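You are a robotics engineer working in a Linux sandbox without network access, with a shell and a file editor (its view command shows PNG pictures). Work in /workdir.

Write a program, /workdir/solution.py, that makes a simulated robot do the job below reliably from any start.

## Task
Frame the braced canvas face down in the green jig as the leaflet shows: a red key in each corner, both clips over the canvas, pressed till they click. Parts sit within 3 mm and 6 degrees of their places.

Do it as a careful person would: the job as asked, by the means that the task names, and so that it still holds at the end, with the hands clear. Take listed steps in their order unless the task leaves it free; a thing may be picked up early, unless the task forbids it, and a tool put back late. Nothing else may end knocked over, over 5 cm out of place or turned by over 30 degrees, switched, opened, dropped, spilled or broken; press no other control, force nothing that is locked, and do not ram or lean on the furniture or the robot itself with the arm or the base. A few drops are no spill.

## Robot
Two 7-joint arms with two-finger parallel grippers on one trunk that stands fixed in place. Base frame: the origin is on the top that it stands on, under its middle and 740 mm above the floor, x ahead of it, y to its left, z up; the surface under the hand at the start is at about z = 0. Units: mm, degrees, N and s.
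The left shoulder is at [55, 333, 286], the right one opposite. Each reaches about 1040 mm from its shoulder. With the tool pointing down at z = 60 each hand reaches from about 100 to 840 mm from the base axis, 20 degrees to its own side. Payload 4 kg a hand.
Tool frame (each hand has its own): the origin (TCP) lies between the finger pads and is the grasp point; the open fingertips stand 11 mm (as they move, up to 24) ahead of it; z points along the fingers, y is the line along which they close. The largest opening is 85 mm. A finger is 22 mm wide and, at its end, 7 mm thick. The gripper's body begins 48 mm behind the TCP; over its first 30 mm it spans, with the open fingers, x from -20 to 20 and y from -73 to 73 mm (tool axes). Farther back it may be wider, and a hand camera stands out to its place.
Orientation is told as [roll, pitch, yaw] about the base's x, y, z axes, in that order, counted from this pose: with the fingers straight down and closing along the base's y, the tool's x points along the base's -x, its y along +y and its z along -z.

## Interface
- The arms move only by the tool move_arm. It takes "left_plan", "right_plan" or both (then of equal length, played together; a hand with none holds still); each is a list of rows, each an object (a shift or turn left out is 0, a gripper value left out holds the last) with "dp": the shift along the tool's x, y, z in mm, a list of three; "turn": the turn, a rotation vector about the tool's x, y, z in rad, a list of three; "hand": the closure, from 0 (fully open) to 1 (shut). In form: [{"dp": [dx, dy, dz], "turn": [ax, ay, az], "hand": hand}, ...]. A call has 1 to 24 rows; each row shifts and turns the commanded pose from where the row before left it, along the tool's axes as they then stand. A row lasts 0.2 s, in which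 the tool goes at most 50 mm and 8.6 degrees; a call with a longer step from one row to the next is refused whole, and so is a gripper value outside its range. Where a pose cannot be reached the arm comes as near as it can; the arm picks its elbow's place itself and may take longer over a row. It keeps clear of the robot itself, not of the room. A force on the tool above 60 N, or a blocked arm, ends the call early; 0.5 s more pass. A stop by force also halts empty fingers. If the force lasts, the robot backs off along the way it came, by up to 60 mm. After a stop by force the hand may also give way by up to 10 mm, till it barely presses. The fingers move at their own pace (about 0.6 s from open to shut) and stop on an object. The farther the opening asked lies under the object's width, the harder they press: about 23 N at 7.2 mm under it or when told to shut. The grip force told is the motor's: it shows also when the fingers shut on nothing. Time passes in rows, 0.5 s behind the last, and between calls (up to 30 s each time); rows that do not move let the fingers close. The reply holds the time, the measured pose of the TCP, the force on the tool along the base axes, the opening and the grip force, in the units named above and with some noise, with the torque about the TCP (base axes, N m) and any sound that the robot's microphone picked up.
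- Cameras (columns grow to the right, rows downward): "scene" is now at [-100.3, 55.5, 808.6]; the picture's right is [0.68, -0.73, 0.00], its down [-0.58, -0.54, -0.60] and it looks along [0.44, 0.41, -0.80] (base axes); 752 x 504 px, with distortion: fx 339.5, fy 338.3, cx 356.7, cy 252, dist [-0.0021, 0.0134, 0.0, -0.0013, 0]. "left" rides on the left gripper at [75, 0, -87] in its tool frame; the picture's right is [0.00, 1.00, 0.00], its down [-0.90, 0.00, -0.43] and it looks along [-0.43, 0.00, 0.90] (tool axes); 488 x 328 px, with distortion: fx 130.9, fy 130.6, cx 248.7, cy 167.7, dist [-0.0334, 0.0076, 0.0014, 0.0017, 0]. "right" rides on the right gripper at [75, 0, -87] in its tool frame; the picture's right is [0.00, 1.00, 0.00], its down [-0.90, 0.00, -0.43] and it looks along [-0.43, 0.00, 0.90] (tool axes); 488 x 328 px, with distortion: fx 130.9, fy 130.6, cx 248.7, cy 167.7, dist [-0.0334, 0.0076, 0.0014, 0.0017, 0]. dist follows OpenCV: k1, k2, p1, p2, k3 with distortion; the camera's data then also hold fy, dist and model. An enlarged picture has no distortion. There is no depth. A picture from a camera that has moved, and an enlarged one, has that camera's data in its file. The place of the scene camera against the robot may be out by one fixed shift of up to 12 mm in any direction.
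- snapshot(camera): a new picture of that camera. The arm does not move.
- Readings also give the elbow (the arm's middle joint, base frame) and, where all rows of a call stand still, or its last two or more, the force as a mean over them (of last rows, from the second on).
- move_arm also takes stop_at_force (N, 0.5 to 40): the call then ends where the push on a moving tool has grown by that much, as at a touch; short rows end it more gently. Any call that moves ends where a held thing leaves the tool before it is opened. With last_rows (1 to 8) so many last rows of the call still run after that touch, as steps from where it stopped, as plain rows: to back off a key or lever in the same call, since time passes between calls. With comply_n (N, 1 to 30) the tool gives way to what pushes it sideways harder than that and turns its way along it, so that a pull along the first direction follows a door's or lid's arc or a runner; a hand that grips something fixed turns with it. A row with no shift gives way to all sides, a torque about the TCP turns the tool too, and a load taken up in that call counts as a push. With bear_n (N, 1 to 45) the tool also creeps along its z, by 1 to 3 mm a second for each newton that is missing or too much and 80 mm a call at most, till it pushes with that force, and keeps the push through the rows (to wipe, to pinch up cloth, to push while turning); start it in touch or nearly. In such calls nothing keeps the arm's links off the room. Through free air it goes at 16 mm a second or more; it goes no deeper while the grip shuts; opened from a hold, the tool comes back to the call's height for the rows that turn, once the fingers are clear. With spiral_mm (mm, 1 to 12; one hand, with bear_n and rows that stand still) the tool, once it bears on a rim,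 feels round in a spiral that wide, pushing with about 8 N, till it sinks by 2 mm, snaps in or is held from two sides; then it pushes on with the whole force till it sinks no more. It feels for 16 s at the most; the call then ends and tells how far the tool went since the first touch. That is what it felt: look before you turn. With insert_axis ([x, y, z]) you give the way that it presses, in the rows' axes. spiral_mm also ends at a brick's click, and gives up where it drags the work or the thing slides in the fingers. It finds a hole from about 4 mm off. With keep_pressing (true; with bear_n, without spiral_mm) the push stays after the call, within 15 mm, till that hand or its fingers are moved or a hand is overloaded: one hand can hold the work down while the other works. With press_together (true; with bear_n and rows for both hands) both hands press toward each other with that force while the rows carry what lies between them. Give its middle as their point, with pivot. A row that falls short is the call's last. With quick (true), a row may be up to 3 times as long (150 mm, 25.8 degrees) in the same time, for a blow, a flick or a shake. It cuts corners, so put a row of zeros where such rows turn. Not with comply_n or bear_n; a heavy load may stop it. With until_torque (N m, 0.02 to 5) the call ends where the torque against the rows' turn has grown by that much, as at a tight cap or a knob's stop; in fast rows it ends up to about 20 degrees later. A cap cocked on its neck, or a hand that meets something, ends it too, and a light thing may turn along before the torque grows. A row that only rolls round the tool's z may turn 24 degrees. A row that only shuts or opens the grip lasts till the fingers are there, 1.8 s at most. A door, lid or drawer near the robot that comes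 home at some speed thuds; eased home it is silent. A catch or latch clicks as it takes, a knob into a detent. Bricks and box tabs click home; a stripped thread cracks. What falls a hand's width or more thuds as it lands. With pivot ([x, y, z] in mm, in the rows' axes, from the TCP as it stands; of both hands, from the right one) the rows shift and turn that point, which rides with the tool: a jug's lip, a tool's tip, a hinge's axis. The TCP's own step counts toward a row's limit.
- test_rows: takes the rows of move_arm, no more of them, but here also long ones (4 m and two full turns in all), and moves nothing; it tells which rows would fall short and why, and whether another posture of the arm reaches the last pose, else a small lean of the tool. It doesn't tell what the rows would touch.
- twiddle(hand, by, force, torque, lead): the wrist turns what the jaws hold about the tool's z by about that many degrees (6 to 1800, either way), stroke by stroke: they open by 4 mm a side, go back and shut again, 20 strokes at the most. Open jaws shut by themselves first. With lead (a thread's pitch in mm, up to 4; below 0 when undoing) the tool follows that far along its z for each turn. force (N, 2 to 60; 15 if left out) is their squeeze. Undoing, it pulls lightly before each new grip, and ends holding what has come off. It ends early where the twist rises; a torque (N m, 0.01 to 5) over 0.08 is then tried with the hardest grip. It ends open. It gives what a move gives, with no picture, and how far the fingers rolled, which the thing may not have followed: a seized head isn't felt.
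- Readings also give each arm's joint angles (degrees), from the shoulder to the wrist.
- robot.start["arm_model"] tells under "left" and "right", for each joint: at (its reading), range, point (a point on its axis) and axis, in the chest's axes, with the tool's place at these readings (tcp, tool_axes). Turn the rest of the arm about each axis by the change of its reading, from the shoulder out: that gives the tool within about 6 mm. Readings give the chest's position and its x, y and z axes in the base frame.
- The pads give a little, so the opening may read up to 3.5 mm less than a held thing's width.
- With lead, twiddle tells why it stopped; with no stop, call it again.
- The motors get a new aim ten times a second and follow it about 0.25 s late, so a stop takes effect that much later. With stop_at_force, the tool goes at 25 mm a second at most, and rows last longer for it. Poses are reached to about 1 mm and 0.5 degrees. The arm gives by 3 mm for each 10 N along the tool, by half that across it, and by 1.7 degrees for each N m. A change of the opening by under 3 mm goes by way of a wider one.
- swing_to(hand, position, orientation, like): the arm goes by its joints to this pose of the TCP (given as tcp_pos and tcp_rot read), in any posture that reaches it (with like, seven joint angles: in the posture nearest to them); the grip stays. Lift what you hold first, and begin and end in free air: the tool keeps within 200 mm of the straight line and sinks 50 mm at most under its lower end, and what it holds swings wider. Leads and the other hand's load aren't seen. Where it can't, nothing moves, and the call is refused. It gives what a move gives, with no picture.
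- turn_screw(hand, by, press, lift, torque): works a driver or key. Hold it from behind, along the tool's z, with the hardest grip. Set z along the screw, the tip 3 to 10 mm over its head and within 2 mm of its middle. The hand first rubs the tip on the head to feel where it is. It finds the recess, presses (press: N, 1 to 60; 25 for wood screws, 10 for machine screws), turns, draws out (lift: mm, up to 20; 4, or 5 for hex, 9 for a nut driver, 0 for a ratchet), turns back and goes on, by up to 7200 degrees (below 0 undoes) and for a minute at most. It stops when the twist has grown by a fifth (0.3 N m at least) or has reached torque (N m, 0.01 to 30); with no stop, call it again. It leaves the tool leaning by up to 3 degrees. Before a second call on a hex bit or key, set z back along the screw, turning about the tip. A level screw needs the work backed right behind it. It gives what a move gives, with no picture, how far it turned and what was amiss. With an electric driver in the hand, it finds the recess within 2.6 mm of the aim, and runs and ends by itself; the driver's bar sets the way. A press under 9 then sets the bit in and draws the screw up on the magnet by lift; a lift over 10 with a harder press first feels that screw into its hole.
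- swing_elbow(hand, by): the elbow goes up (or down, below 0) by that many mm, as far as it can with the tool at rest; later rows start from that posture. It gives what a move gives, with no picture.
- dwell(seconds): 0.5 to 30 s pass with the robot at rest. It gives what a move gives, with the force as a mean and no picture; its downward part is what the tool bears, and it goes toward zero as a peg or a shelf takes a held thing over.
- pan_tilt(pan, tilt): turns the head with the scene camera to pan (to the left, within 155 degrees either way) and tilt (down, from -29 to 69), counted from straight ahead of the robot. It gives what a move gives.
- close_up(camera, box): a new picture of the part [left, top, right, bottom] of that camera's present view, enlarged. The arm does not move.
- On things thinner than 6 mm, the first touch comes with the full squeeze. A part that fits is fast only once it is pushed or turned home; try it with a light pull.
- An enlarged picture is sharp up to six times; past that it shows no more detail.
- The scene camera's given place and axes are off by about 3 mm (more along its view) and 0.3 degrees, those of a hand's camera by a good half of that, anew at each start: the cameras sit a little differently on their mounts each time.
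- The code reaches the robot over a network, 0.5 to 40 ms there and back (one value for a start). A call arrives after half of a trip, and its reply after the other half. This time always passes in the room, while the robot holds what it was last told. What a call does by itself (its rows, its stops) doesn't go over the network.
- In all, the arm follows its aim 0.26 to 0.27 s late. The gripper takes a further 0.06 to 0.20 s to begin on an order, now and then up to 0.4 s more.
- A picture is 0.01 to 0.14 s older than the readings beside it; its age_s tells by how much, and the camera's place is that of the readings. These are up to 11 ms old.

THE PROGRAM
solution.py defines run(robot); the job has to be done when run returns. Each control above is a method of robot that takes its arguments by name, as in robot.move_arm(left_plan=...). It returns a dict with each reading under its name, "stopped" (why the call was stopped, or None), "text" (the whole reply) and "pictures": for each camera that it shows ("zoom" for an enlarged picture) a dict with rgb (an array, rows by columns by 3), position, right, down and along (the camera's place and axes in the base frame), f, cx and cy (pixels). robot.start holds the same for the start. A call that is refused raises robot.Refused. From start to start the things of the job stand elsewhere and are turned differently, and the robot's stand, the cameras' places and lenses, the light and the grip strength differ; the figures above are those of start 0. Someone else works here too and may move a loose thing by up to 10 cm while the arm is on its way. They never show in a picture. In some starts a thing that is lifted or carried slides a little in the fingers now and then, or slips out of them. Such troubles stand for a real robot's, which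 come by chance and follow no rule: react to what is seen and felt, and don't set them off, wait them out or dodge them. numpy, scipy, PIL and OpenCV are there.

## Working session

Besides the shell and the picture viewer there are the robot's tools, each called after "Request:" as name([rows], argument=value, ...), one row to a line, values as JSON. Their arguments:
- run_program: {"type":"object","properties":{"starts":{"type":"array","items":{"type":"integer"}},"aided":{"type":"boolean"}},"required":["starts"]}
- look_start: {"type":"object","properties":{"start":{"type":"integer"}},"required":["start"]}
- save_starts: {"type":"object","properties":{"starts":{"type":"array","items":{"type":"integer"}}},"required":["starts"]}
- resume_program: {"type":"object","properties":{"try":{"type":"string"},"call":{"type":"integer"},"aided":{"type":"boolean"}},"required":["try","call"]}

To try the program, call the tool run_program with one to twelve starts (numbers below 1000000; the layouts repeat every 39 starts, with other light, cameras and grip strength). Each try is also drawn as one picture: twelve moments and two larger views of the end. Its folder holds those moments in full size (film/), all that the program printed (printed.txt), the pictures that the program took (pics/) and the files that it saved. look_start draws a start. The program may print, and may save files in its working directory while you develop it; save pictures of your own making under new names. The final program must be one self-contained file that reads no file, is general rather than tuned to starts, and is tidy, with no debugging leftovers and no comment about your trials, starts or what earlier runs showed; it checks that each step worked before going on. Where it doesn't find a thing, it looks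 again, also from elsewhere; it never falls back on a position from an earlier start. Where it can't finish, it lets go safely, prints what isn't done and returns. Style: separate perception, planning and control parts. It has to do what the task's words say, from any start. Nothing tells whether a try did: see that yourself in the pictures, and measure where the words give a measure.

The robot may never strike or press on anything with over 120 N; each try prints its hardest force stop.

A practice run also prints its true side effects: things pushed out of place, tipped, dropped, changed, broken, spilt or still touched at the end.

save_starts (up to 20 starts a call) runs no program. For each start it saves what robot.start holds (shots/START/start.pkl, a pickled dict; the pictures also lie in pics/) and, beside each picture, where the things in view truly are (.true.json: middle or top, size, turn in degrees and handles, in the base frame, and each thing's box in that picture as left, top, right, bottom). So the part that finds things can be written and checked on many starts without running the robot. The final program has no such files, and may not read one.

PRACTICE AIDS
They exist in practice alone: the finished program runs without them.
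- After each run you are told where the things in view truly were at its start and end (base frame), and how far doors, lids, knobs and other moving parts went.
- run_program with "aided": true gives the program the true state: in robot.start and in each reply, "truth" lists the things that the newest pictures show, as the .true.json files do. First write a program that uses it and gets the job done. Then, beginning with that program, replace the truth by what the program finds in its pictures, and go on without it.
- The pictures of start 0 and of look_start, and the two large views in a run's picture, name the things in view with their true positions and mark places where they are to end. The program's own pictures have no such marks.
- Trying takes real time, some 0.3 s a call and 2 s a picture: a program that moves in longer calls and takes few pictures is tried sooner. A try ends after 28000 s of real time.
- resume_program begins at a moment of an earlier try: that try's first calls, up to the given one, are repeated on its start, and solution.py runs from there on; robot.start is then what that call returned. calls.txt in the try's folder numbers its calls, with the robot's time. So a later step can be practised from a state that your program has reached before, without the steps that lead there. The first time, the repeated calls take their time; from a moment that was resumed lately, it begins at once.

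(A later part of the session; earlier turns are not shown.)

```bash
cd /workdir && cat src/60_planning.py
```

```text
# ======================================================================================
# Planning, part 2: free postures, and routes between them
# ======================================================================================

HOVER = 75.0            # how high over the table a part's underside is carried
LOOSE_HEIGHT = MOULDING_HEIGHT + PIN_HEIGHT
LINK_SLACK, HAND_SLACK = 20.0, 6.0
SIGHT_LINE = unit(np.array([0, -0.2, 1]))      # in a hand camera's axes: clear of the fingers


@dataclass
class Load:
    """A part in the fingers."""
    part: Part
    grasp: "Grasp"
    in_tool: np.ndarray     # the part's pose in the tool frame, as last measured
    goal: "Goal"
    tries: int = 2          # how often it may still be offered to a place before it has to be taken anew


class Space:
    """The room that one arm has, with its fingers at an opening and with what they hold."""

    def __init__(self, world, chain, other_arm, opening=50.0, load=None):
        self.chain, self.load = chain, load
        self.furniture = world.furniture()
        self.bodies = Balls.joined([MAST, other_arm])
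        self.floor = world.height() + 8
        self.jig = Solid(prism(rectangle(*np.outer(BOARD_HALF, (-1, 1)).ravel()), 0, self.floor)).moved(world.jig)
        self.in_tool = finger_balls(opening)
        if load:
            points = np.vstack([solid.points(30) for solid in load.part.shape.solids_at(load.in_tool)])
            self.in_tool = np.vstack([self.in_tool, np.c_[points, np.zeros(len(points))]])

    def clearance(self, postures, at_work=False):
        """How much room each posture has to spare; at work, the fingers may go in among the things."""
        centres, radii = self.chain.balls(postures, self.in_tool)
        room = self.bodies.distance(centres)
        room[:, FOREARM:] = np.minimum(room[:, FOREARM:], self.chain.column().distance(centres[:, FOREARM:]))
        if at_work:
            room = np.min([room, centres[..., 2] - LOOSE_HEIGHT, self.jig.distance(centres)], 0)
            room[:, PALM:] = np.inf
        else:
            room = np.minimum(room, centres[..., 2] - self.floor)
        room = np.min([room] + [body.distance(centres) for body in self.furniture], 0)
        upper_arm = norm(centres[:, HAND:, None] - centres[:, None, :ELBOW]) - radii[:ELBOW]
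        room[:, HAND:] = np.minimum(room[:, HAND:], upper_arm.min(2))
        slack = np.where(np.arange(len(radii)) < HAND, LINK_SLACK, HAND_SLACK)
        return (room - radii - slack)[:, SHOULDER:].min(1)

    def strain(self, postures, room):
        """A cost for being cramped, near a joint's limit or stretched out."""
        to_limit = np.minimum(postures - self.chain.low, self.chain.high - postures).min(1)
        return (np.maximum(1 - room / 25, 0) + np.maximum(1 - to_limit / (10 * DEG), 0)
                + 2 * np.maximum(1 - postures[:, 3] / (35 * DEG), 0) + 0.4 * np.abs(postures[:, [2, 4]]).max(1))

    def stances(self, pose, lift=0.0, onward=()):
        """Free postures `lift` above a tool pose, and their costs. From them the tool can go down and shift onward."""
        above = self.chain.postures(shifted(pose, lift * UP)) if pose[2, 2] < -0.4 else np.zeros((0, 7))
        if not len(above):
            return above, np.zeros(0)
        postures, good, room = above, True, self.clearance(above, True)
        for target in [pose] + [shifted(pose, shift) for shift in onward]:
            postures, miss = self.chain.settle(postures, target)
            room = np.minimum(room, self.clearance(postures, True))
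            good = good & (room > 0) & (miss < 1) & self.chain.within_range(postures, 3 * DEG)
        return above[good], np.maximum(self.strain(above, room), self.strain(postures, room))[good]

    def upright(self, tools):
        """Where the top of the load, or the back of the empty hand, points."""
        return tools[:, :3, :3] @ (self.load.in_tool[:3, 2] if self.load else -UP)

    def passable(self, start, end, gently):
        """Whether the joints can go evenly from one posture to the other; gently is level and low."""
        path = np.linspace(start, end, int(np.abs(end - start).max() / (2.5 * DEG)) + 3)
        tools = self.chain.tools(path)
        places = tools[:, :3, 3]
        chord = places[-1] - places[0]
        share = ((places - places[0]) @ chord / max(chord @ chord, 1)).clip(0, 1)
        heights, lean = places[:, 2], np.arccos(self.upright(tools)[:, 2].clip(-1, 1))
        if norm(places - places[0] - share[:, None] * chord).max() > 160 or heights.min() < min(heights[[0, -1]]) - 35:
            return False
        if gently and (heights.max() > max(heights[[0, -1]]) + 30 or lean.max() > max(lean[[0, -1]]) + 12 * DEG):
            return False
        room = self.clearance(path)
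        leaving = [room[i] + 0.15 * norm(places - places[i]) for i in (0, -1)]
        return np.all(room > np.minimum(np.min(leaving, 0), 0) - 3)

    def waypoints(self, start, end, count, gently, random):
        """Free postures scattered about the way between two others, many of them upright."""
        share, spread = random.uniform(0.05, 0.95, (count, 1)), random.uniform(0, 0.8, (count, 1)) ** 2
        scattered = start + share * (end - start) + spread * random.normal(size=(count, 7))
        tools = self.chain.tools(scattered)
        up = self.upright(tools)
        righting = unit(np.cross(up, UP)) * np.arccos(up[:, 2:].clip(-1, 1))
        tools[:, :3, :3] = Rotation.from_rotvec(righting).as_matrix() @ tools[:, :3, :3]
        heights = self.chain.tools(np.array([start, end]))[:, 2, 3]
        tools[:, 2, 3] = np.interp(share[:, 0], (0, 1), heights) + (20 if gently else 350) * random.uniform(size=count) ** 3
        postures, miss = self.chain.settle(scattered, tools, 6)
        postures = np.vstack([postures[miss < 30], scattered[:0 if gently else count // 2]])
        return postures[self.chain.within_range(postures, 4 * DEG) & (self.clearance(postures) > 0)]

    def route(self, start, end, known, random, detour=False):
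        """The postures to swing through, perhaps some known ones, and at last `end`; None if there is no way."""
        for gently, count in ((bool(self.load), 120), (bool(self.load), 300), (False, 300)):
            if not detour and self.passable(start, end, gently):
                return [end]
            nodes = np.vstack([start, end, self.waypoints(start, end, count, gently, random), *known[:(count > 120) * 8]])
            lengths, free = cdist(nodes, nodes, "chebyshev") + 0.1 * cdist(nodes, nodes) + 0.3, set()
            lengths[0, 1] = lengths[1, 0] = np.inf
            for _ in range(500):
                _, onward = dijkstra(lengths, indices=1, return_predecessors=True)
                if onward[0] < 0:
                    break
                way = [0]
                while way[-1] != 1:
                    way.append(onward[way[-1]])
                for leg in set(zip(way, way[1:])) - free:
                    if self.passable(*nodes[list(leg)], gently):
                        free.add(leg)
                    else:
                        lengths[leg] = lengths[leg[::-1]] = np.inf
                if free.issuperset(zip(way, way[1:])):
                    return list(nodes[way[1:]])
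        return None


def travel(starts, ends):
    """The cost of going from each of some postures to each of some others."""
    return 0.4 * cdist(np.atleast_2d(starts), np.atleast_2d(ends), "chebyshev")


def resting_posture(world, chain, other_chain):
    """Upright, with the hand high up and turned away from the other arm as far as the walls allow."""
    outward = -np.sign(chain.shoulder[1])
    postures = np.array([(outward * swing, -8, 0, 62, 0, 100, 0) for swing in (40, 25, 10, -5, -20, -35, -50)]) * DEG
    room = Space(world, chain, other_chain.column()).clearance(postures)
    return postures[np.argmax(np.minimum(room, 30))]


# ======================================================================================
# Planning, part 3: grasps, transfers and places to look from
# ======================================================================================

@dataclass
class Grip:
    """How a shape is taken."""
    lows: list          # (height of the fingertips over the part's underside, cost)
    top: float          # up to where the pads touch it
    ways: list          # (turn of the hand against the part in degrees, width between the pads, cost)
    offsets: list       # (along the pads, cost)
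    tilt: float = 0.0   # of the hand toward the part's +y, in degrees; the other measures are tilted with it
    aside: float = 0.0  # of the hand along that y
    roll: float = 0.0   # how far a toppled moulding is then turned toward its -y side, in degrees


def either_way(*offsets):
    return [(0, 0)] + [(sign * offset, cost) for offset, cost in offsets for sign in (-1, 1)]


def across(width, cost=0.0):
    return [(yaw, width, cost) for yaw in (0, 180)]


def lengthwise(width, cost=0.0):
    return [(yaw, width, cost) for yaw in (-90, 90)]


def rolling_grip(shape, tilt, depth, roll):
    """Across, and only `depth` down the sides, so that the lower finger stays off the table when the hand turns."""
    _, y, z = apply(rigid(turn=(tilt * DEG, 0, 0)), np.vstack([solid.corners for solid in shape.solids[:2]])).T
    low = min(z[side * y > (side * y).max() - 0.5].max() for side in (-1, 1)) - depth
    return Grip([(low, 0)], z.max(), across(np.ptp(y)), ALONG_MOULDING, tilt, (y.min() + y.max()) / 2, roll)


ALONG_MOULDING = either_way((22, 0.8), (44, 2.3))
MOULDING_GRIP = Grip([(9.5, 0), (BOARD_TOP + 3, 2.75)], MOULDING_HEIGHT, across(MOULDING_WIDTH), ALONG_MOULDING)
KNOB = 2 * CLIP_RADIUS
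TO_CAMERA = [(-4, 0), (2, 1)]       # offsets that keep the pads off the table when a part is turned up
RISKY = 20.0                        # the cost of a grasp that is only tried when nothing else is left
GRIPS = {
    SHAPES["long moulding"]: MOULDING_GRIP,
    SHAPES["short moulding"]: MOULDING_GRIP,
    **{shape: rolling_grip(shape, *way) for shape, way in zip(
        ROLLED["long moulding"] + ROLLED["short moulding"],
        ((0, 11, 50), (0, 5.5, 43), (30, 6.5, 50), (0, 11, 50), (15, 5.5, 61)))},
    SHAPES["canvas"]: Grip([(5, 0)], CANVAS_HEIGHT, lengthwise(BRACE_WIDTH), either_way((15, 0.5))),
    SHAPES["key"]: Grip([(4.8, 0), (10, RISKY)], KEY_HEIGHT, lengthwise(2 * KEY[0]) + across(2 * KEY[1], 2.5),
                        either_way((6, 4))),
    KEY_ON_SIDE: Grip([(3, 0)], 2 * KEY[1], across(2 * KEY[0]) + lengthwise(KEY_HEIGHT, 1), TO_CAMERA),
    KEY_ON_END: Grip([(3, 0)], 2 * KEY[0], across(2 * KEY[1]) + lengthwise(KEY_HEIGHT, 1), TO_CAMERA),
    SHAPES["clip"]: Grip([(5.5, 0)], CLIP_HEIGHT, [(yaw - 90, KNOB, abs(yaw) / 120) for yaw in range(-150, 181, 30)],
                         either_way((6, 4))),
    CLIP_ON_TOP: Grip([(3, 0)], CLIP_HEIGHT, across(KNOB), TO_CAMERA),
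    **{shape: Grip([(3, 0)], KNOB, across(KNOB), either_way((8.5, 0), (11, 1))) for shape in CLIPS_ON_SIDE}}
LEANS = (0, 12, -12, 24, -24, 36, -36, 48, 60)      # above 0 the camera is on the upper side
RIGHTING = 72 * DEG     # how far a toppled key or clip is turned; it falls the rest of the way
SWEEP = 45.0            # how far the opening hand draws a rolled moulding on, so that it trips over
TURNING_HEIGHT = 14.0   # how far over the table such turns end
FINGER_MARGIN = 2.5
RELEASE_PLAY = 8.0      # how much wider than the part the fingers open to let go of it


@dataclass(eq=False)
class Grasp:
    tool: np.ndarray    # the tool's pose in the part's frame
    width: float        # of the part between the pads; 0 if the closed fingers only press on it
    opening: float      # on the way down
    cost: float


@dataclass(eq=False)
class Goal:
    pose: np.ndarray
    place: int = None   # None for a free spot on the table


@dataclass
class Transfer:
    cost: float
    side: str
    part: Part
    grasp: Grasp
    posture: np.ndarray     # hovering over the part
    goal: Goal


def pads_over(turned, opening, low, top):
    """The tool pose whose pads reach down to `low`, with what they cover below `top` about the z axis."""
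    x, z = np.meshgrid(np.linspace(-PAD_HALF_WIDTH, PAD_HALF_WIDTH, 23), fingertip(opening) - np.arange(PAD_LENGTH))
    pad = apply(turned, np.c_[x.ravel(), np.zeros(x.size), z.ravel()])
    rise = low - pad[:, 2].min()
    x, y, _ = pad[pad[:, 2] + rise <= top].mean(0)
    return shifted(turned, (-x, -y, rise))


def leaning(yaw, lean):
    """The hand, turned about the vertical and leaning about its closing line, in degrees."""
    return flat(0, 0, 0, yaw * DEG) @ TOOL_DOWN @ rigid(turn=(0, lean * DEG, 0))


@lru_cache(maxsize=None)
def grasps(shape):
    """All grasps of a shape, the best first."""
    grip, found = GRIPS[shape], []
    for (yaw, width, way_cost), (offset, offset_cost), (low, low_cost), lean in itertools.product(
            grip.ways, grip.offsets, grip.lows, LEANS):
        tool = shifted(pads_over(leaning(yaw, lean), width, low, grip.top), offset * flat(0, 0, 0, yaw * DEG)[:3, 0])
        tool = rigid(turn=(-grip.tilt * DEG, 0, 0)) @ shifted(tool, (0, grip.aside, 0))
        cost = way_cost + offset_cost + low_cost + (abs(lean) / 15) ** 1.5
        found += [Grasp(tool, width, width + 18, cost), Grasp(tool, width, width + 9, cost + 0.5)]
    return sorted(found, key=lambda grasp: grasp.cost)


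@lru_cache(maxsize=None)
def touches(shape):
    """Ways to set the closed fingers on top of a shape, a little above it; beside the pin, if it has one."""
    height = max(solid.corners[:, 2].max() for solid in shape.solids[:2]) + FINGER_MARGIN + 0.5
    spots = (-25, 25) if shape is SHAPES["long moulding"] else (0,)
    found = [Grasp(shifted(pads_over(leaning(yaw, lean), 0, height, height + 0.5), (x, 0, 0)), 0, 0, abs(lean) / 12)
             for x, yaw, lean in itertools.product(spots, range(0, 360, 30), LEANS)]
    return sorted(found, key=lambda grasp: grasp.cost)


def footprint(part):
    """Points over the table that a part takes up with the fingers, and with the hand if that is to roll it over."""
    points = [solid.points(25) for solid in part.shape.solids]
    if part.rolled:
        points += [points[0] - (0, SWEEP, 0), [(x, -y, 0) for x in range(-60, 61, 30) for y in range(70, 191, 30)]]
    return np.vstack(points + [at_height(circle(grasps(part.shape)[0].opening / 2 + 12, corners=8), 0)])


def is_on_edge(part, pose):
    """Whether this is the pose in which a toppled moulding is held to be tripped over."""
    return part.rolled and pose[2, 1] > 0.6


def sweep_from(pose):
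    """The level shift that trips it over."""
    return -SWEEP * levelled(pose, 0)[:3, 1]


@lru_cache(maxsize=None)
def gripper_skin(opening):
    return np.vstack([solid.points(5) for solid in gripper_solids(opening)])


def finger_room(tool, opening, bodies, height=40.0):
    """The least distance from the gripper, up to a height over the TCP, to the bodies."""
    points = apply(tool, gripper_skin(opening))
    points = points[points[:, 2] < tool[2, 3] + height]
    return min([body.distance(points).min(initial=np.inf) for body in bodies], default=np.inf)


def held_pose(part, grasp, tool):
    """A part's pose in the tool frame once the pads have squared it up and centred it."""
    x, _, z = apply(inverse(tool), place_of(part.pose))
    pose = inverse(grasp.tool)
    pose[[0, 2], 3] = x, z
    return pose


def lift_from(pose):
    return max(HOVER - pose[2, 3], 45.0)


class Planner:
    """Chooses what an arm is to do. While one arm works, the other is at rest."""

    def __init__(self, world, chains):
        self.world, self.chains = world, chains
        self.random = np.random.default_rng(0)

    def other_chain(self, side):
        return next(chain for name, chain in self.chains.items() if name != side)

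    def rest(self, side):
        return resting_posture(self.world, self.chains[side], self.other_chain(side))

    def space(self, side):
        other = self.other_chain(side)
        return Space(self.world, self.chains[side], other.body(resting_posture(self.world, other, self.chains[side])))

    def targets(self, part):
        """Where a part is wanted: in an open place or, if it is toppled, where it can be set up again."""
        turns = part.shape.like_turns
        if not part.toppled:
            return [Goal(self.world.seat(part.kind, place) @ turn, place)
                    for place in self.world.open_places(part.kind) for turn in turns]
        tilt = rigid(turn=(GRIPS[part.shape].roll * DEG, 0, 0) if part.rolled else (0, -RIGHTING, 0))
        tilt = shifted(tilt, (TURNING_HEIGHT - part.shape.corners_at(tilt)[:, 2].min()) * UP)
        if part.rolled:
            return [Goal(spot @ tilt) for spot in self.handiest(self.free_spots(part, 5), np.s_[:60:3])]
        spots = np.array([flat(x, y) for x, y in np.unique(self.free_spots(part, 45)[:, :2, 3], axis=0)])
        return [Goal(spot @ flat(0, 0, 0, yaw * DEG) @ tilt @ turn)
                for spot in self.handiest(spots, np.s_[:6:5]) for yaw in range(0, 360, 45) for turn in turns]

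    def handiest(self, poses, ranks):
        """For each arm, the poses of these ranks when sorted by how easy they are to work at."""
        places = poses.reshape(-1, 4, 4)[:, :2, 3]
        costs = [np.abs(norm(places - chain.shoulder[:2]) - 560) + 0.3 * norm(places - self.world.jig[:2, 3])
                 for chain in self.chains.values()]
        return [poses[i] for cost in costs for i in np.argsort(cost)[ranks]]

    def fingers_fit(self, part, pose, tool, opening):
        """Whether the open fingers would have room around the part, if it lay at the pose."""
        point = place_of(pose @ tool)
        bodies = self.world.things(part, point, 110) + part.shape.solids_at(pose) + [TABLE]
        fixtures = [body for body in self.fixtures() if body.distance(point) < 130]
        return (finger_room(pose @ tool, opening, bodies) > FINGER_MARGIN
                and finger_room(pose @ tool, opening, fixtures, np.inf) > FINGER_MARGIN)

    def stances(self, space, part, pose, tool, opening):
        onward = [sweep_from(pose) - TURNING_HEIGHT * UP] if is_on_edge(part, pose) else []
        postures, costs = space.stances(pose @ tool, lift_from(pose), onward)
        fit = len(postures) and self.fingers_fit(part, pose, tool, opening)
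        return (postures, costs) if fit else (postures[:0], costs[:0])

    def deliveries(self, space, part, grasp, goals):
        """(goal, postures over it, their costs) for the goals that a part can be brought to in a grasp."""
        options = []
        for goal in goals:
            sinks = POCKET_DEPTH * (part.kind == "key" and goal.place is not None)      # further than the fingers go
            options.append((goal, *self.stances(space, part, shifted(goal.pose, sinks * UP), grasp.tool,
                                                grasp.width + RELEASE_PLAY)))
        return [option for option in options if len(option[1])]

    def direct(self, parts, goals, starts, choices, limit=np.inf):
        """The cheapest way to take one of the parts to one of the goals, in one of the grasps to choose from.

        `starts` holds, for each arm that may do it, its posture and the cost of calling on it.
        """
        best, spaces = None, {side: self.space(side) for side in starts}
        for grasp, side in itertools.product(choices, starts) if goals else ():
            if grasp.cost > min(limit, best.grasp.cost + 1.2 if best else np.inf):
                break
            posture, first_cost = starts[side]
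            picks = [(part, *self.stances(spaces[side], part, part.pose, grasp.tool, grasp.opening)) for part in parts]
            picks = [pick for pick in picks if len(pick[1])]
            puts = self.deliveries(spaces[side], picks[0][0], grasp, goals) if picks else []
            for (part, hovers, costs), (goal, overs, put_costs) in itertools.product(picks, puts):
                totals = (first_cost + grasp.cost + part.wear + costs + travel(posture, hovers)[0]
                          + (travel(hovers, overs) + put_costs).min(1))
                if best is None or totals.min() < best.cost:
                    best = Transfer(totals.min(), side, part, grasp, hovers[totals.argmin()], goal)
        return best

    def room_for(self, part, poses, outline):
        """For each of some poses of a part at one height, the room between an outline of it and all else."""
        world = self.world
        outlines = (outline * [1, 1, 0] + 3 * UP) @ poses[:, :3, :3].transpose(0, 2, 1) + poses[:, None, :3, 3]
        things = [solid for solid in world.things(part) if solid.corners[:, 2].max() > poses[0, 2, 3] + 1]
        room = [body.distance(outlines) for body in things + world.furniture() + self.fixtures()]
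        return np.min(room + [apply(inverse(world.jig), outlines)[..., 1] - world.front - 20], 0).min(1)

    def free_spots(self, part, room=12):
        """Poses on the table with room around them for the part and the fingers."""
        world = self.world
        spots = itertools.product(np.arange(world.left + 100, OWN_RIGHT - part.shape.radius, 40),
                                  np.arange(world.front + 80, world.back - 100, 40),
                                  np.arange(0, part.shape.period, np.pi / 4))
        poses = np.array([world.jig @ flat(x, y, 0, yaw) for x, y, yaw in spots])
        return poses[self.room_for(part, poses, footprint(part)) > room]

    def drag_goals(self, part):
        """Spots that a part can be drawn to without touching anything, and at which it can be taken."""
        spaces = [self.space(side) for side in self.chains]
        for reach in (15, 30, 55, 90)[0 if part.shape.small else 1:]:
            found = []
            for shift in at_height(circle(reach, corners=16), 0):
                way = np.array([shifted(part.pose, share * shift) for share in np.linspace(0, 1, 7)])
                room = self.room_for(part, way, part.shape.skin)
                if room.min() > min(room[0], 4) - 0.5 and room[-1] > reach / 4 and any(
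                        len(self.stances(space, part, way[-1], grasp.tool, grasp.opening + 5)[0])
                        for grasp in grasps(part.shape)[:40] for space in spaces):
                    found.append((room[-1], Goal(way[-1])))
            if found:
                return [goal for _, goal in sorted(found, key=lambda option: -option[0])[:2]]
        return []

    def finishers(self, part, targets, count=4):
        """The best (grasp, side) in which a part can be brought to one of its targets."""
        spaces = {side: self.space(side) for side in self.chains}
        return list(itertools.islice(((grasp, side) for grasp, side in itertools.product(grasps(part.shape), spaces)
                                      if self.deliveries(spaces[side], part, grasp, targets)), count))

    def staging_goals(self, part, first, finishers, count=8):
        """Free spots in reach of the first arm at which the part can be taken in a finishing grasp."""
        spaces = {side: self.space(side) for side in self.chains}

        def awkwardness(pose):
            sides = {first, finishers[0][1]}
            return (max(abs(norm(pose[:2, 3] - self.chains[side].shoulder[:2]) - 460) for side in sides)
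                    + 0.15 * norm(place_of(pose) - place_of(self.world.jig)))
        spots = sorted(self.free_spots(part), key=awkwardness)[:200]
        good = (Goal(pose) for pose in spots if any(
            len(self.stances(spaces[side], part, pose, grasp.tool, grasp.opening)[0]) for grasp, side in finishers))
        return list(itertools.islice(good, count))

    def transfer(self, parts, starts):
        """What to do next with one of some like parts: take it to a target or to a handier spot, or draw it free."""
        def cheapest(options):
            return min(filter(None, options), key=lambda option: option.cost, default=None)

        def staging(choices):
            return cheapest(self.direct([part], self.staging_goals(part, side, finishers), {side: start}, choices)
                            for part, (side, start) in itertools.product(parts, starts.items()))

        shape, targets = parts[0].shape, self.targets(parts[0])
        finishers = self.finishers(parts[0], targets)
        if not finishers:
            return None
        safe, risky = ([grasp for grasp in grasps(shape) if (grasp.cost >= RISKY) == wanted] for wanted in (False, True))
        return (self.direct(parts, targets, starts, safe, max(4.0, finishers[-1][0].cost + 0.1))
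                or staging(safe)
                or self.direct(parts, targets, starts, safe)
                or cheapest(self.direct([part], self.drag_goals(part), starts, touches(shape)) for part in parts)
                or staging(risky))

    def goals_for(self, side, load):
        """Lists of goals for a held part, the most wanted first."""
        part = load.part
        targets = self.targets(part)
        if load.goal:
            yield [goal for goal in [load.goal] if load.tries or goal.place is None]
            yield targets if load.tries else []
        finishers = self.finishers(part, targets)
        yield self.staging_goals(part, side, finishers, 20) if finishers else []
        yield [Goal(pose) for pose in self.random.permutation(self.free_spots(part))[:150]]

    def delivery(self, side, load, posture):
        """Where to bring a held part, and the posture over that goal; None if there is nowhere."""
        for goals in self.goals_for(side, load):
            options = [(cost, goal, over)
                       for goal, overs, costs in self.deliveries(self.space(side), load.part, load.grasp, goals)
                       for over, cost in zip(overs, costs + travel(posture, overs)[0])]
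            if options:
                return min(options, key=lambda option: option[0])[1:]
        return None

    def fixtures(self):
        return self.world.leaflet_solids() + [STAND] + [chain.column() for chain in self.chains.values()]

    def lookouts(self, side, points, distance, posture):
        """(cost, posture, yaw) from which a hand's camera looks at the points, the cheapest first."""
        space, points, found = self.space(side), np.atleast_2d(points), []
        for yaw, lean in itertools.product(range(-180, 180, 30), (0, 20, -20, -35)):
            tool = leaning(yaw, lean)
            tool = shifted(tool, points.mean(0) - apply(tool @ CAMERA_MOUNT, distance * SIGHT_LINE))
            postures, costs = space.stances(tool)
            free = space.clearance(postures) > 8 if len(postures) else []
            if any(free):
                costs = costs[free] + travel(posture, postures[free])[0]
                best, eye = postures[free][costs.argmin()], place_of(tool @ CAMERA_MOUNT)
                bodies = self.fixtures() + [space.bodies, space.chain.body(best, with_hand=False)]
                hidden = np.any([body.hides(points + 5 * UP, eye) for body in bodies], 0).mean()
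                found += [(costs.min() + abs(lean) / 30 + 8 * hidden, best, yaw * DEG)] if hidden < 0.8 else []
        return sorted(found, key=lambda lookout: lookout[0])
```

```bash
cd /workdir && cat tools/dev.py tools/debug.py tools/hook_roll.py tools/brief.sh; cat /tmp/t46.py
```

```text
import glob, pickle, json, time, sys
for f in sorted(glob.glob('/workdir/src/*.py')):
    exec(compile(open(f).read(), f, 'exec'))
np.set_printoptions(suppress=True,precision=2,linewidth=200)
def overlay(view, items, sc=2, gain=1.0):
    im=np.clip(view.rgb[:,:,::-1]*gain,0,255).astype(np.uint8)
    im=cv2.resize(im,None,fx=sc,fy=sc,interpolation=cv2.INTER_CUBIC)
    for shape,pose in items:
        e=EdgePoints(shape,pose,view,spacing=5)
        for p in e.pixels: cv2.circle(im,tuple(np.round((p+0.5)*sc-0.5).astype(int).tolist()),0 if sc<2 else 1,(255,255,0),-1)
    return im
def sheet(ims,cols,name='view/a.png'):
    h=max(i.shape[0] for i in ims); w=max(i.shape[1] for i in ims)
    ims=[cv2.copyMakeBorder(i,0,h-i.shape[0],0,w-i.shape[1],cv2.BORDER_CONSTANT) for i in ims]
    while len(ims)%cols: ims.append(ims[0]*0)
    cv2.imwrite('/workdir/'+name,np.vstack([np.hstack(ims[i:i+cols]) for i in range(0,len(ims),cols)]))
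def tool_of(e):
    T=np.eye(4); T[:3,:3]=e['R']; T[:3,3]=e['p']; return T
KIND={'long frame moulding':'long moulding','short frame moulding':'short moulding','butterfly key':'key','braced canvas':'canvas','canvas clip':'clip'}
def truth_pose(t):
    k=KIND[t['name']]; P=flat(t['centre'][0],t['centre'][1],0,t['yaw']*DEG)
    return P@flat(0,{'long moulding':-3.5,'short moulding':-3.5,'clip':-11.5}.get(k,0))
def truths(layout):
    out=[]
    for f in sorted(glob.glob('/workdir/shots/%d/pics/*.true.json'%layout)):
        for t in json.load(open(f))['things']:
            if t['name'] in KIND:
                P=truth_pose(t)
                if not any(k==KIND[t['name']] and norm(P[:3,3]-Q[:3,3])<5 for k,Q in out): out.append((KIND[t['name']],P))
    return out
def tiles(start):
    d=pickle.load(open('/workdir/runs/014_start%d/tiles.pkl'%start,'rb'))
    vs=[View(dict(rgb=e['rgb'],f=e['f'][0],fy=e['f'][1],cx=e['c'][0]+.5,cy=e['c'][1]+.5),e['pose'],[Balls(*e['occ'])]) for e in d['log']]
    return d,vs
def true_world(k):
    s=pickle.load(open('/workdir/shots/%d/start.pkl'%k,'rb')); JJ=pickle.load(open('/workdir/tools/jigs.pkl','rb'))
    w=World(); w.jig=JJ[k]; w.left,w.back,w.front=-600,445,-375
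    x,y=w.jig[:2,3]; yaw=round(yaw_of(w.jig)/DEG/45)*45; w.jig=flat(round((x-45)/50)*50+45,round(y/50)*50,0,-np.pi/2) if yaw==-90 else flat(347,217,0,yaw*DEG)
    C={a:Chain(s['arm_model'][a],s['chest position']) for a in ('left','right')}
    q={a:np.radians(s[a+'_joint angles']) for a in C}
    p=s['pictures']['scene']; v=View(p,camera_pose(p),[Balls.joined([C[a].body(q[a]) for a in C])])
    w.leaflet=find_leaflet(w.jig,v)
    w.parts=[Part(kk,SHAPES[kk],P) for kk,P in truths(k)+([('key',flat(60.1,405.2,0,47*DEG))] if k==3 else [])]
    return w,C,q
def load_log(run):
    return pickle.load(open(glob.glob('/workdir/runs/%s/log.pkl'%run)[0],'rb'))
def view_of(e):
    occ=[Balls(a,b) if t=='B' else Solid(a,b) for t,a,b in e['occ']]
    return View(dict(rgb=cv2.imdecode(e['png'],1),f=e['f'][0],fy=e['f'][1],cx=e['c'][0]+.5,cy=e['c'][1]+.5),e['pose'],occ)
def bright(rgb):
    g=200/max(np.percentile(rgb,97),1); return np.clip(rgb[:,:,::-1]*max(g,1),0,255).astype(np.uint8).copy()
NAMED={k+('' if i==0 else str(i)):s for k,l in LIES.items() for i,s in enumerate(l)}
NAME={s:k for k,s in NAMED.items()}
def world_of(e):
    w=World(); w.jig,w.leaflet=e['jig'],e['leaflet']; w.left,w.back,w.front=e.get('b',(-600,445,-375))
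    w.parts=[Part(k.rstrip('123'),NAMED[k],P,pl) for k,P,pl in e['parts']]
    return w

# ---------------- development wrapper (never part of the final program) ----------------
import sys, pickle, time as _time, traceback
np.set_printoptions(suppress=True,precision=1,linewidth=200)
LOG=[]; _T0=_time.time(); _JOB=[None]
_OUT=open('trace.txt','w')
_print=print
_N=[0]
_NAME={s:k+('' if i==0 else str(i)) for k,l in LIES.items() for i,s in enumerate(l)}
def _p(*a):
    t='[%4.0f|%3d]'%(_JOB[0].rig.reading['time'],_N[0])
    _print(t,*a,file=_OUT,flush=True)
    if a[0].startswith(('END','Trace','Not','Giving','The ','REFUSED')): _print(t,*[str(x)[-700:] for x in a])
print=_p
def _xy(P): return '(%.1f %.1f %.1f|%.1f%s)'%(P[0,3],P[1,3],P[2,3],yaw_of(P)/DEG,' t%.0f'%(np.arccos(P[2,2])/DEG) if P[2,2]<0.9999 else '')
def _d(P): return '(%.1f %.1f %.1f|%.1f %.1f %.1f)'%(*P[:3,3],*(turn_of(P)/DEG))
def _wrap(cls,name,after=None,before=None):
    f=getattr(cls,name) if cls else globals()[name]
    def g(*a,**k):
        s=before(*a,**k) if before else None
        r=f(*a,**k)
        if after: after(r,s,*a,**k)
        return r
    if cls: setattr(cls,name,g)
    else: globals()[name]=g
_call0=Rig.call
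def _call(rig,control,**k):
    try: r=_call0(rig,control,**k)
    except NoWay as e:
        _p('REFUSED',str(e)); _p('  from',[a.posture/DEG for a in rig.arms],{n:np.array(v) for n,v in k.items() if 'plan' not in n}); raise
    _N[0]+=1
    if r.get('stopped') and 'as much as was asked' not in r['stopped']: _p('STOPPED',control,r['stopped'][:110],[place_of(a.pose) for a in rig.arms if a.pose[2,3]<500])
    if 'spiral_mm' in k: _p('  spiral',r['text'][:300].replace('\n',' | '))
    m=re.search(r'heard:.*',r.get('text',''))
    if m: _p('   ',m.group(0))
    return r
Rig.call=_call
def _zoom(v,s,cam,*a,**k):
    occ=[('B',o.centres,np.array(o.radii)) if isinstance(o,Balls) else ('S',o.corners,o.planes) for o in v.occluders]
    arm=getattr(cam,'arm',None); v.idx=len(LOG)
    LOG.append(dict(png=cv2.imencode('.png',v.rgb)[1],f=v.focal,c=v.centre,pose=v.pose,occ=occ,cam=cam.name,n=_N[0],tool=arm.pose if arm else None,
        parts=[(_NAME[p.shape],p.pose,p.place) for p in cam.world.parts],jig=cam.world.jig,leaflet=cam.world.leaflet,b=(cam.world.left,cam.world.back,cam.world.front),load=(_NAME[arm.load.part.shape],arm.load.in_tool) if arm and arm.load else None))
_wrap(Camera,'zoom',_zoom)
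def _ix(views): return [v.idx for v in views] if len(views)<5 else '%d..%d'%(views[0].idx,views[-1].idx)
_wrap(Watcher,'survey_room',lambda r,s,w:_p('room',_xy(w.world.jig),'leaf',_xy(w.world.leaflet),w.world.left,w.world.back,w.world.front,'dz %.1f'%w.head.correction[2,3]))
_wrap(None,'fit_mount',lambda r,s,sh,P,views,o:_p('mount',_d(r[0]),'score %.2f'%r[1].score,'jig',_xy(r[1].pose),_ix(views)))
_fits=[]
_wrap(None,'locate',lambda r,s,*a,**k:_fits.append(r))
def _sc(f): return '%.2f:'%f.score+' '.join('%.2f'%d for d in f.detail_scores)
def _rec(r,s,shapes,pose,views,*a,**k):
    if views:
        f=max(_fits,key=lambda f:f.score+0.03*(f.shape is shapes[0]))
        _p('  rec',_NAME[f.shape],'OK' if r else 'NO',_xy(f.pose),'d',_xy(inverse(pose)@f.pose),_sc(f),'alt '+' '.join('%.2f'%g.score for g in _fits if g is not f) if len(_fits)>1 else '',_ix(views))
_wrap(None,'recognise',_rec,lambda *a,**k:_fits.clear())
_wrap(None,'shows_key',lambda r,s,P,views:_p('  key seen',r,_ix(views)))
_wrap(None,'fit_in_hand',lambda r,s,load,tool,views:_p('  inhand',_NAME[load.part.shape],_sc(r),_d(rigid(apply(inverse(tool),place_of(r.pose))-place_of(load.in_tool),turn_of(inverse(tool)@r.pose@inverse(load.in_tool)))),_ix(views)))
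_wrap(Planner,'transfer',lambda r,s,pl,parts,st:_p('PLAN',_NAME[parts[0].shape],r and '%s %s -> %s %s lean %.0f gc %.1f open %.0f cost %.1f'%(r.side,_xy(r.part.pose),r.goal.place,_xy(r.goal.pose),np.degrees(np.arcsin(r.grasp.tool[2,0])),r.grasp.cost,r.grasp.opening,r.cost),'%.1fs'%(_time.process_time()-s)),lambda *a:_time.process_time())
_wrap(Arm,'grip',lambda r,s,arm:arm.opening>3 and _p('  grip %.1f F %.0f'%(r,arm.read('grasp_force')),'err',place_of(arm.pose)-place_of(arm.aim)))
def _low(r,s,job,arm,pose,*a,**k): _p('  lower left %.1f'%r,'part-seat',_d(inverse(pose)@arm.pose@arm.load.in_tool),'F',np.array(arm.read('contact_force')))
_wrap(Hands,'lower',_low); _wrap(Hands,'feel_in',_low)
_wrap(Hands,'poise',lambda r,s,*a:r or _p('  poise touched'))
_wrap(Hands,'drag',lambda r,s,h,arm,part,t,g:_p('  dragged to',_xy(part.pose)))
_wrap(Hands,'press',lambda r,s,job,arm,*a:_p('  press %.1f'%r,'F',np.array(arm.read('contact_force'))))
def _frame(r,s,w,*a,**k): _p('  frame',' '.join(_xy(inverse(w.world.nominal(p.kind,p.place))@p.pose) for p in w.world.fitted('long moulding','short moulding')),_ix(r))
_wrap(Watcher,'measure_frame',_frame)
_wrap(Job,'check',lambda r,s,job,part:_p('FITTED',part.kind,part.place,_xy(inverse(job.world.nominal(part.kind,part.place))@part.pose),len(LOG)-1))
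_wrap(Watcher,'search',lambda r,s,w,*a,**k:_p('FOUND',r,len(w.world.parts),'cpu %.0f'%(_time.process_time()-s)),lambda *a,**k:_time.process_time())
_wrap(Mover,'go_to_see',lambda r,s,m,pt,d,**k:_p('see',np.atleast_2d(pt).mean(0),len(pt),r and r.side,len(LOG)))
_wrap(Space,'route',lambda r,s,*a,**k:(r is None or len(r)>2 or _time.process_time()-s>2) and _p('  route',r and len(r),'%.1fs'%(_time.process_time()-s)),lambda *a,**k:_time.process_time())
class _Stop(Exception): pass
_STOP=globals().get('STOP_AFTER'); _LIMIT=globals().get('LIMIT',1500)
_Job=Job
class Job(_Job):
    def __init__(self,robot): _JOB[0]=self; super().__init__(robot)
    def advance(self):
        if _STOP and _STOP in ('survey',self.world.next_kind()) or self.rig.reading['time']>_LIMIT: raise _Stop()
        return super().advance()
if 'HOOK' in globals(): exec(HOOK)
_run=run
def run(robot):
    try: _run(robot)
    except _Stop: pass
    except Exception: _p('Trace',traceback.format_exc())
    job=_JOB[0]
    _p('END real %.0f cpu %.0f pics %d'%(_time.time()-_T0,_time.process_time(),len(LOG)),'fitted',len(job.world.fitted(*PLACES)))
    pickle.dump(dict(log=LOG,final=[(_NAME[p.shape],p.pose,p.place) for p in job.world.parts],jig=job.world.jig),open('log.pkl','wb'))
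# topple mouldings on purpose (by tripping them the wrong way), then let the job go on
def _wrong_roll(job,part,sign):
    sh=part.shape; pl=job.planner
    if sh not in ROLLED[part.kind]: G=Grip([(14.5,0)],22,across(34),either_way((22,0.8),(44,2.3)))
    else: G=GRIPS[sh]
    fake=Shape('any'); GRIPS[fake]=G
    turn=flat(0,0,0,np.pi*(sign>0))
    tilt=rigid(turn=(64*DEG,0,0))@turn; tilt=shifted(tilt,(14-sh.corners_at(tilt)[:,2].min())*UP)
    spots=pl.handiest(pl.free_spots(replace(part,shape=ROLLED[part.kind][1]),5),np.s_[:120:3])
    goals=[Goal(s@tilt) for s in spots]
    for _ in range(3):
        tr=pl.direct([part],goals,job.mover.starts(),grasps(fake)); arm=job.rig.arm(tr.side); cam=job.watcher.cameras[arm]
        if cam.calibrated: break
        job.watcher.calibrate(arm)
    job.mover.go(arm,tr.posture); arm.open_to(tr.grasp.opening)
    P=part.pose; job.watcher.measure(cam,part)
    if gap_between(P,part.pose)[1]>1 or part.shape is not sh: _p('other lie'); return part
    job.hands.pick(arm,part,tr.grasp,tr.goal)
    (g,overs,costs),=pl.deliveries(pl.space(arm.side),part,tr.grasp,[tr.goal])
    job.mover.go(arm,overs[np.argmin(costs+travel(arm.posture,overs)[0])])
    pose=g.pose
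    if not arm.line(arm.tool_for(shifted(pose,12*UP)),step=5,touch=5): job.hands.lower(arm,pose,6,pose[2,3]+14)
    arm.trim(shifted(arm.pose,0.5*UP)); arm.sweep(sweep_from(pose@turn),arm.opening+6); arm.load=None; arm.rise(70)
    known=list(job.world.parts); job.watcher.find(part.kind,place_of(pose))
    new=[p for p in job.world.parts if p not in known][0]; _p('NOW',_NAME[new.shape],_xy(new.pose)); return new
_ts=Job.take_stock
def _ts2(job):
    _ts(job)
    if not hasattr(job,'did'):
        job.did=1
        kind=KINDS[int(np.sum(job.rig.robot.start['pictures']['scene']['rgb'],dtype=np.int64))%len(KINDS)]
        if not job.world.loose(kind): return True
        part=min(job.world.loose(kind),key=lambda p:min(abs(norm(p.pose[:2,3]-a.chain.shoulder[:2])-480) for a in job.rig.arms))
        try:
            part=_wrong_roll(job,part,-1)
            if part.shape is ROLLED[kind][0] and int(job.rig.reading['time']*10)%4: part=_wrong_roll(job,part,1)
        except (AttributeError,IndexError,ValueError) as e: _p('hook failed',repr(e))
    return True
Job.take_stock=_ts2
#!/bin/bash
# brief.sh run-prefix : the unusual events of each try
for d in /workdir/runs/$1*; do echo "== ${d##*/}"; grep "Setback\|STOPPED\|NOW\|hook\|other lie\|heard: th\|-> None\|Giving\|Not fit\|Trace\|FOUND False\|REFUSED\|spiral\|None [0-9.]*s" $d/trace.txt | grep -v "Setback: stopped" | sed 's/moulding/m/g; s/ open .*//; s/; the commanded.*one//; s/; the commanded pose[^[]*//; s/\.[0-9] / /g; s/\.[0-9]|/|/g' | cut -c1-150; done
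exec(open('/workdir/tools/dev.py').read())
import re as R
for run in ('023_start85','023_start89','023_start93','023_start95','023_start97','022_start45','023_start41'):
    L=load_log(run)['log']; seen=0
    for line in open('runs/%s/trace.txt'%run):
        m=R.search(r'rec (\w+ moulding\d?) OK \((\S+) (\S+) (\S+)\|(\S+?)( t\d+)?\) d \(.*?\) (\S+ ?[\d. ]*).*?\[([\d, ]+)\]$',line.strip())
        if not m: continue
        ix=[int(i) for i in m[8].split(',')]; sh=NAMED[m[1]]; xy=np.array([float(m[2]),float(m[3])])
        w=world_of(L[ix[-1]]); P=flat(*xy,float(m[4]),float(m[5])*DEG)
        if m[6]:
            c=[Q for e in L[ix[-1]+1:ix[-1]+4] for k,Q,pl in e['parts'] if norm(Q[:2,3]-xy)<0.3]
            if not c: continue
            P=c[0]
        me=[p for p in w.parts if p.kind==m[1].rstrip('123') and norm(p.pose[:2,3]-xy)<25]
        if me and me[0].place is not None: continue
        t=time.time(); g=gold_share(w,sh,P,[view_of(L[i]) for i in ix],me[0] if me else None)
        print('%s:%.2f'%(m[1][0]+m[1][-1].replace('g','')+('^' if P[2,3]>5 else ''),g),end=' ')
    print('<',run)
```

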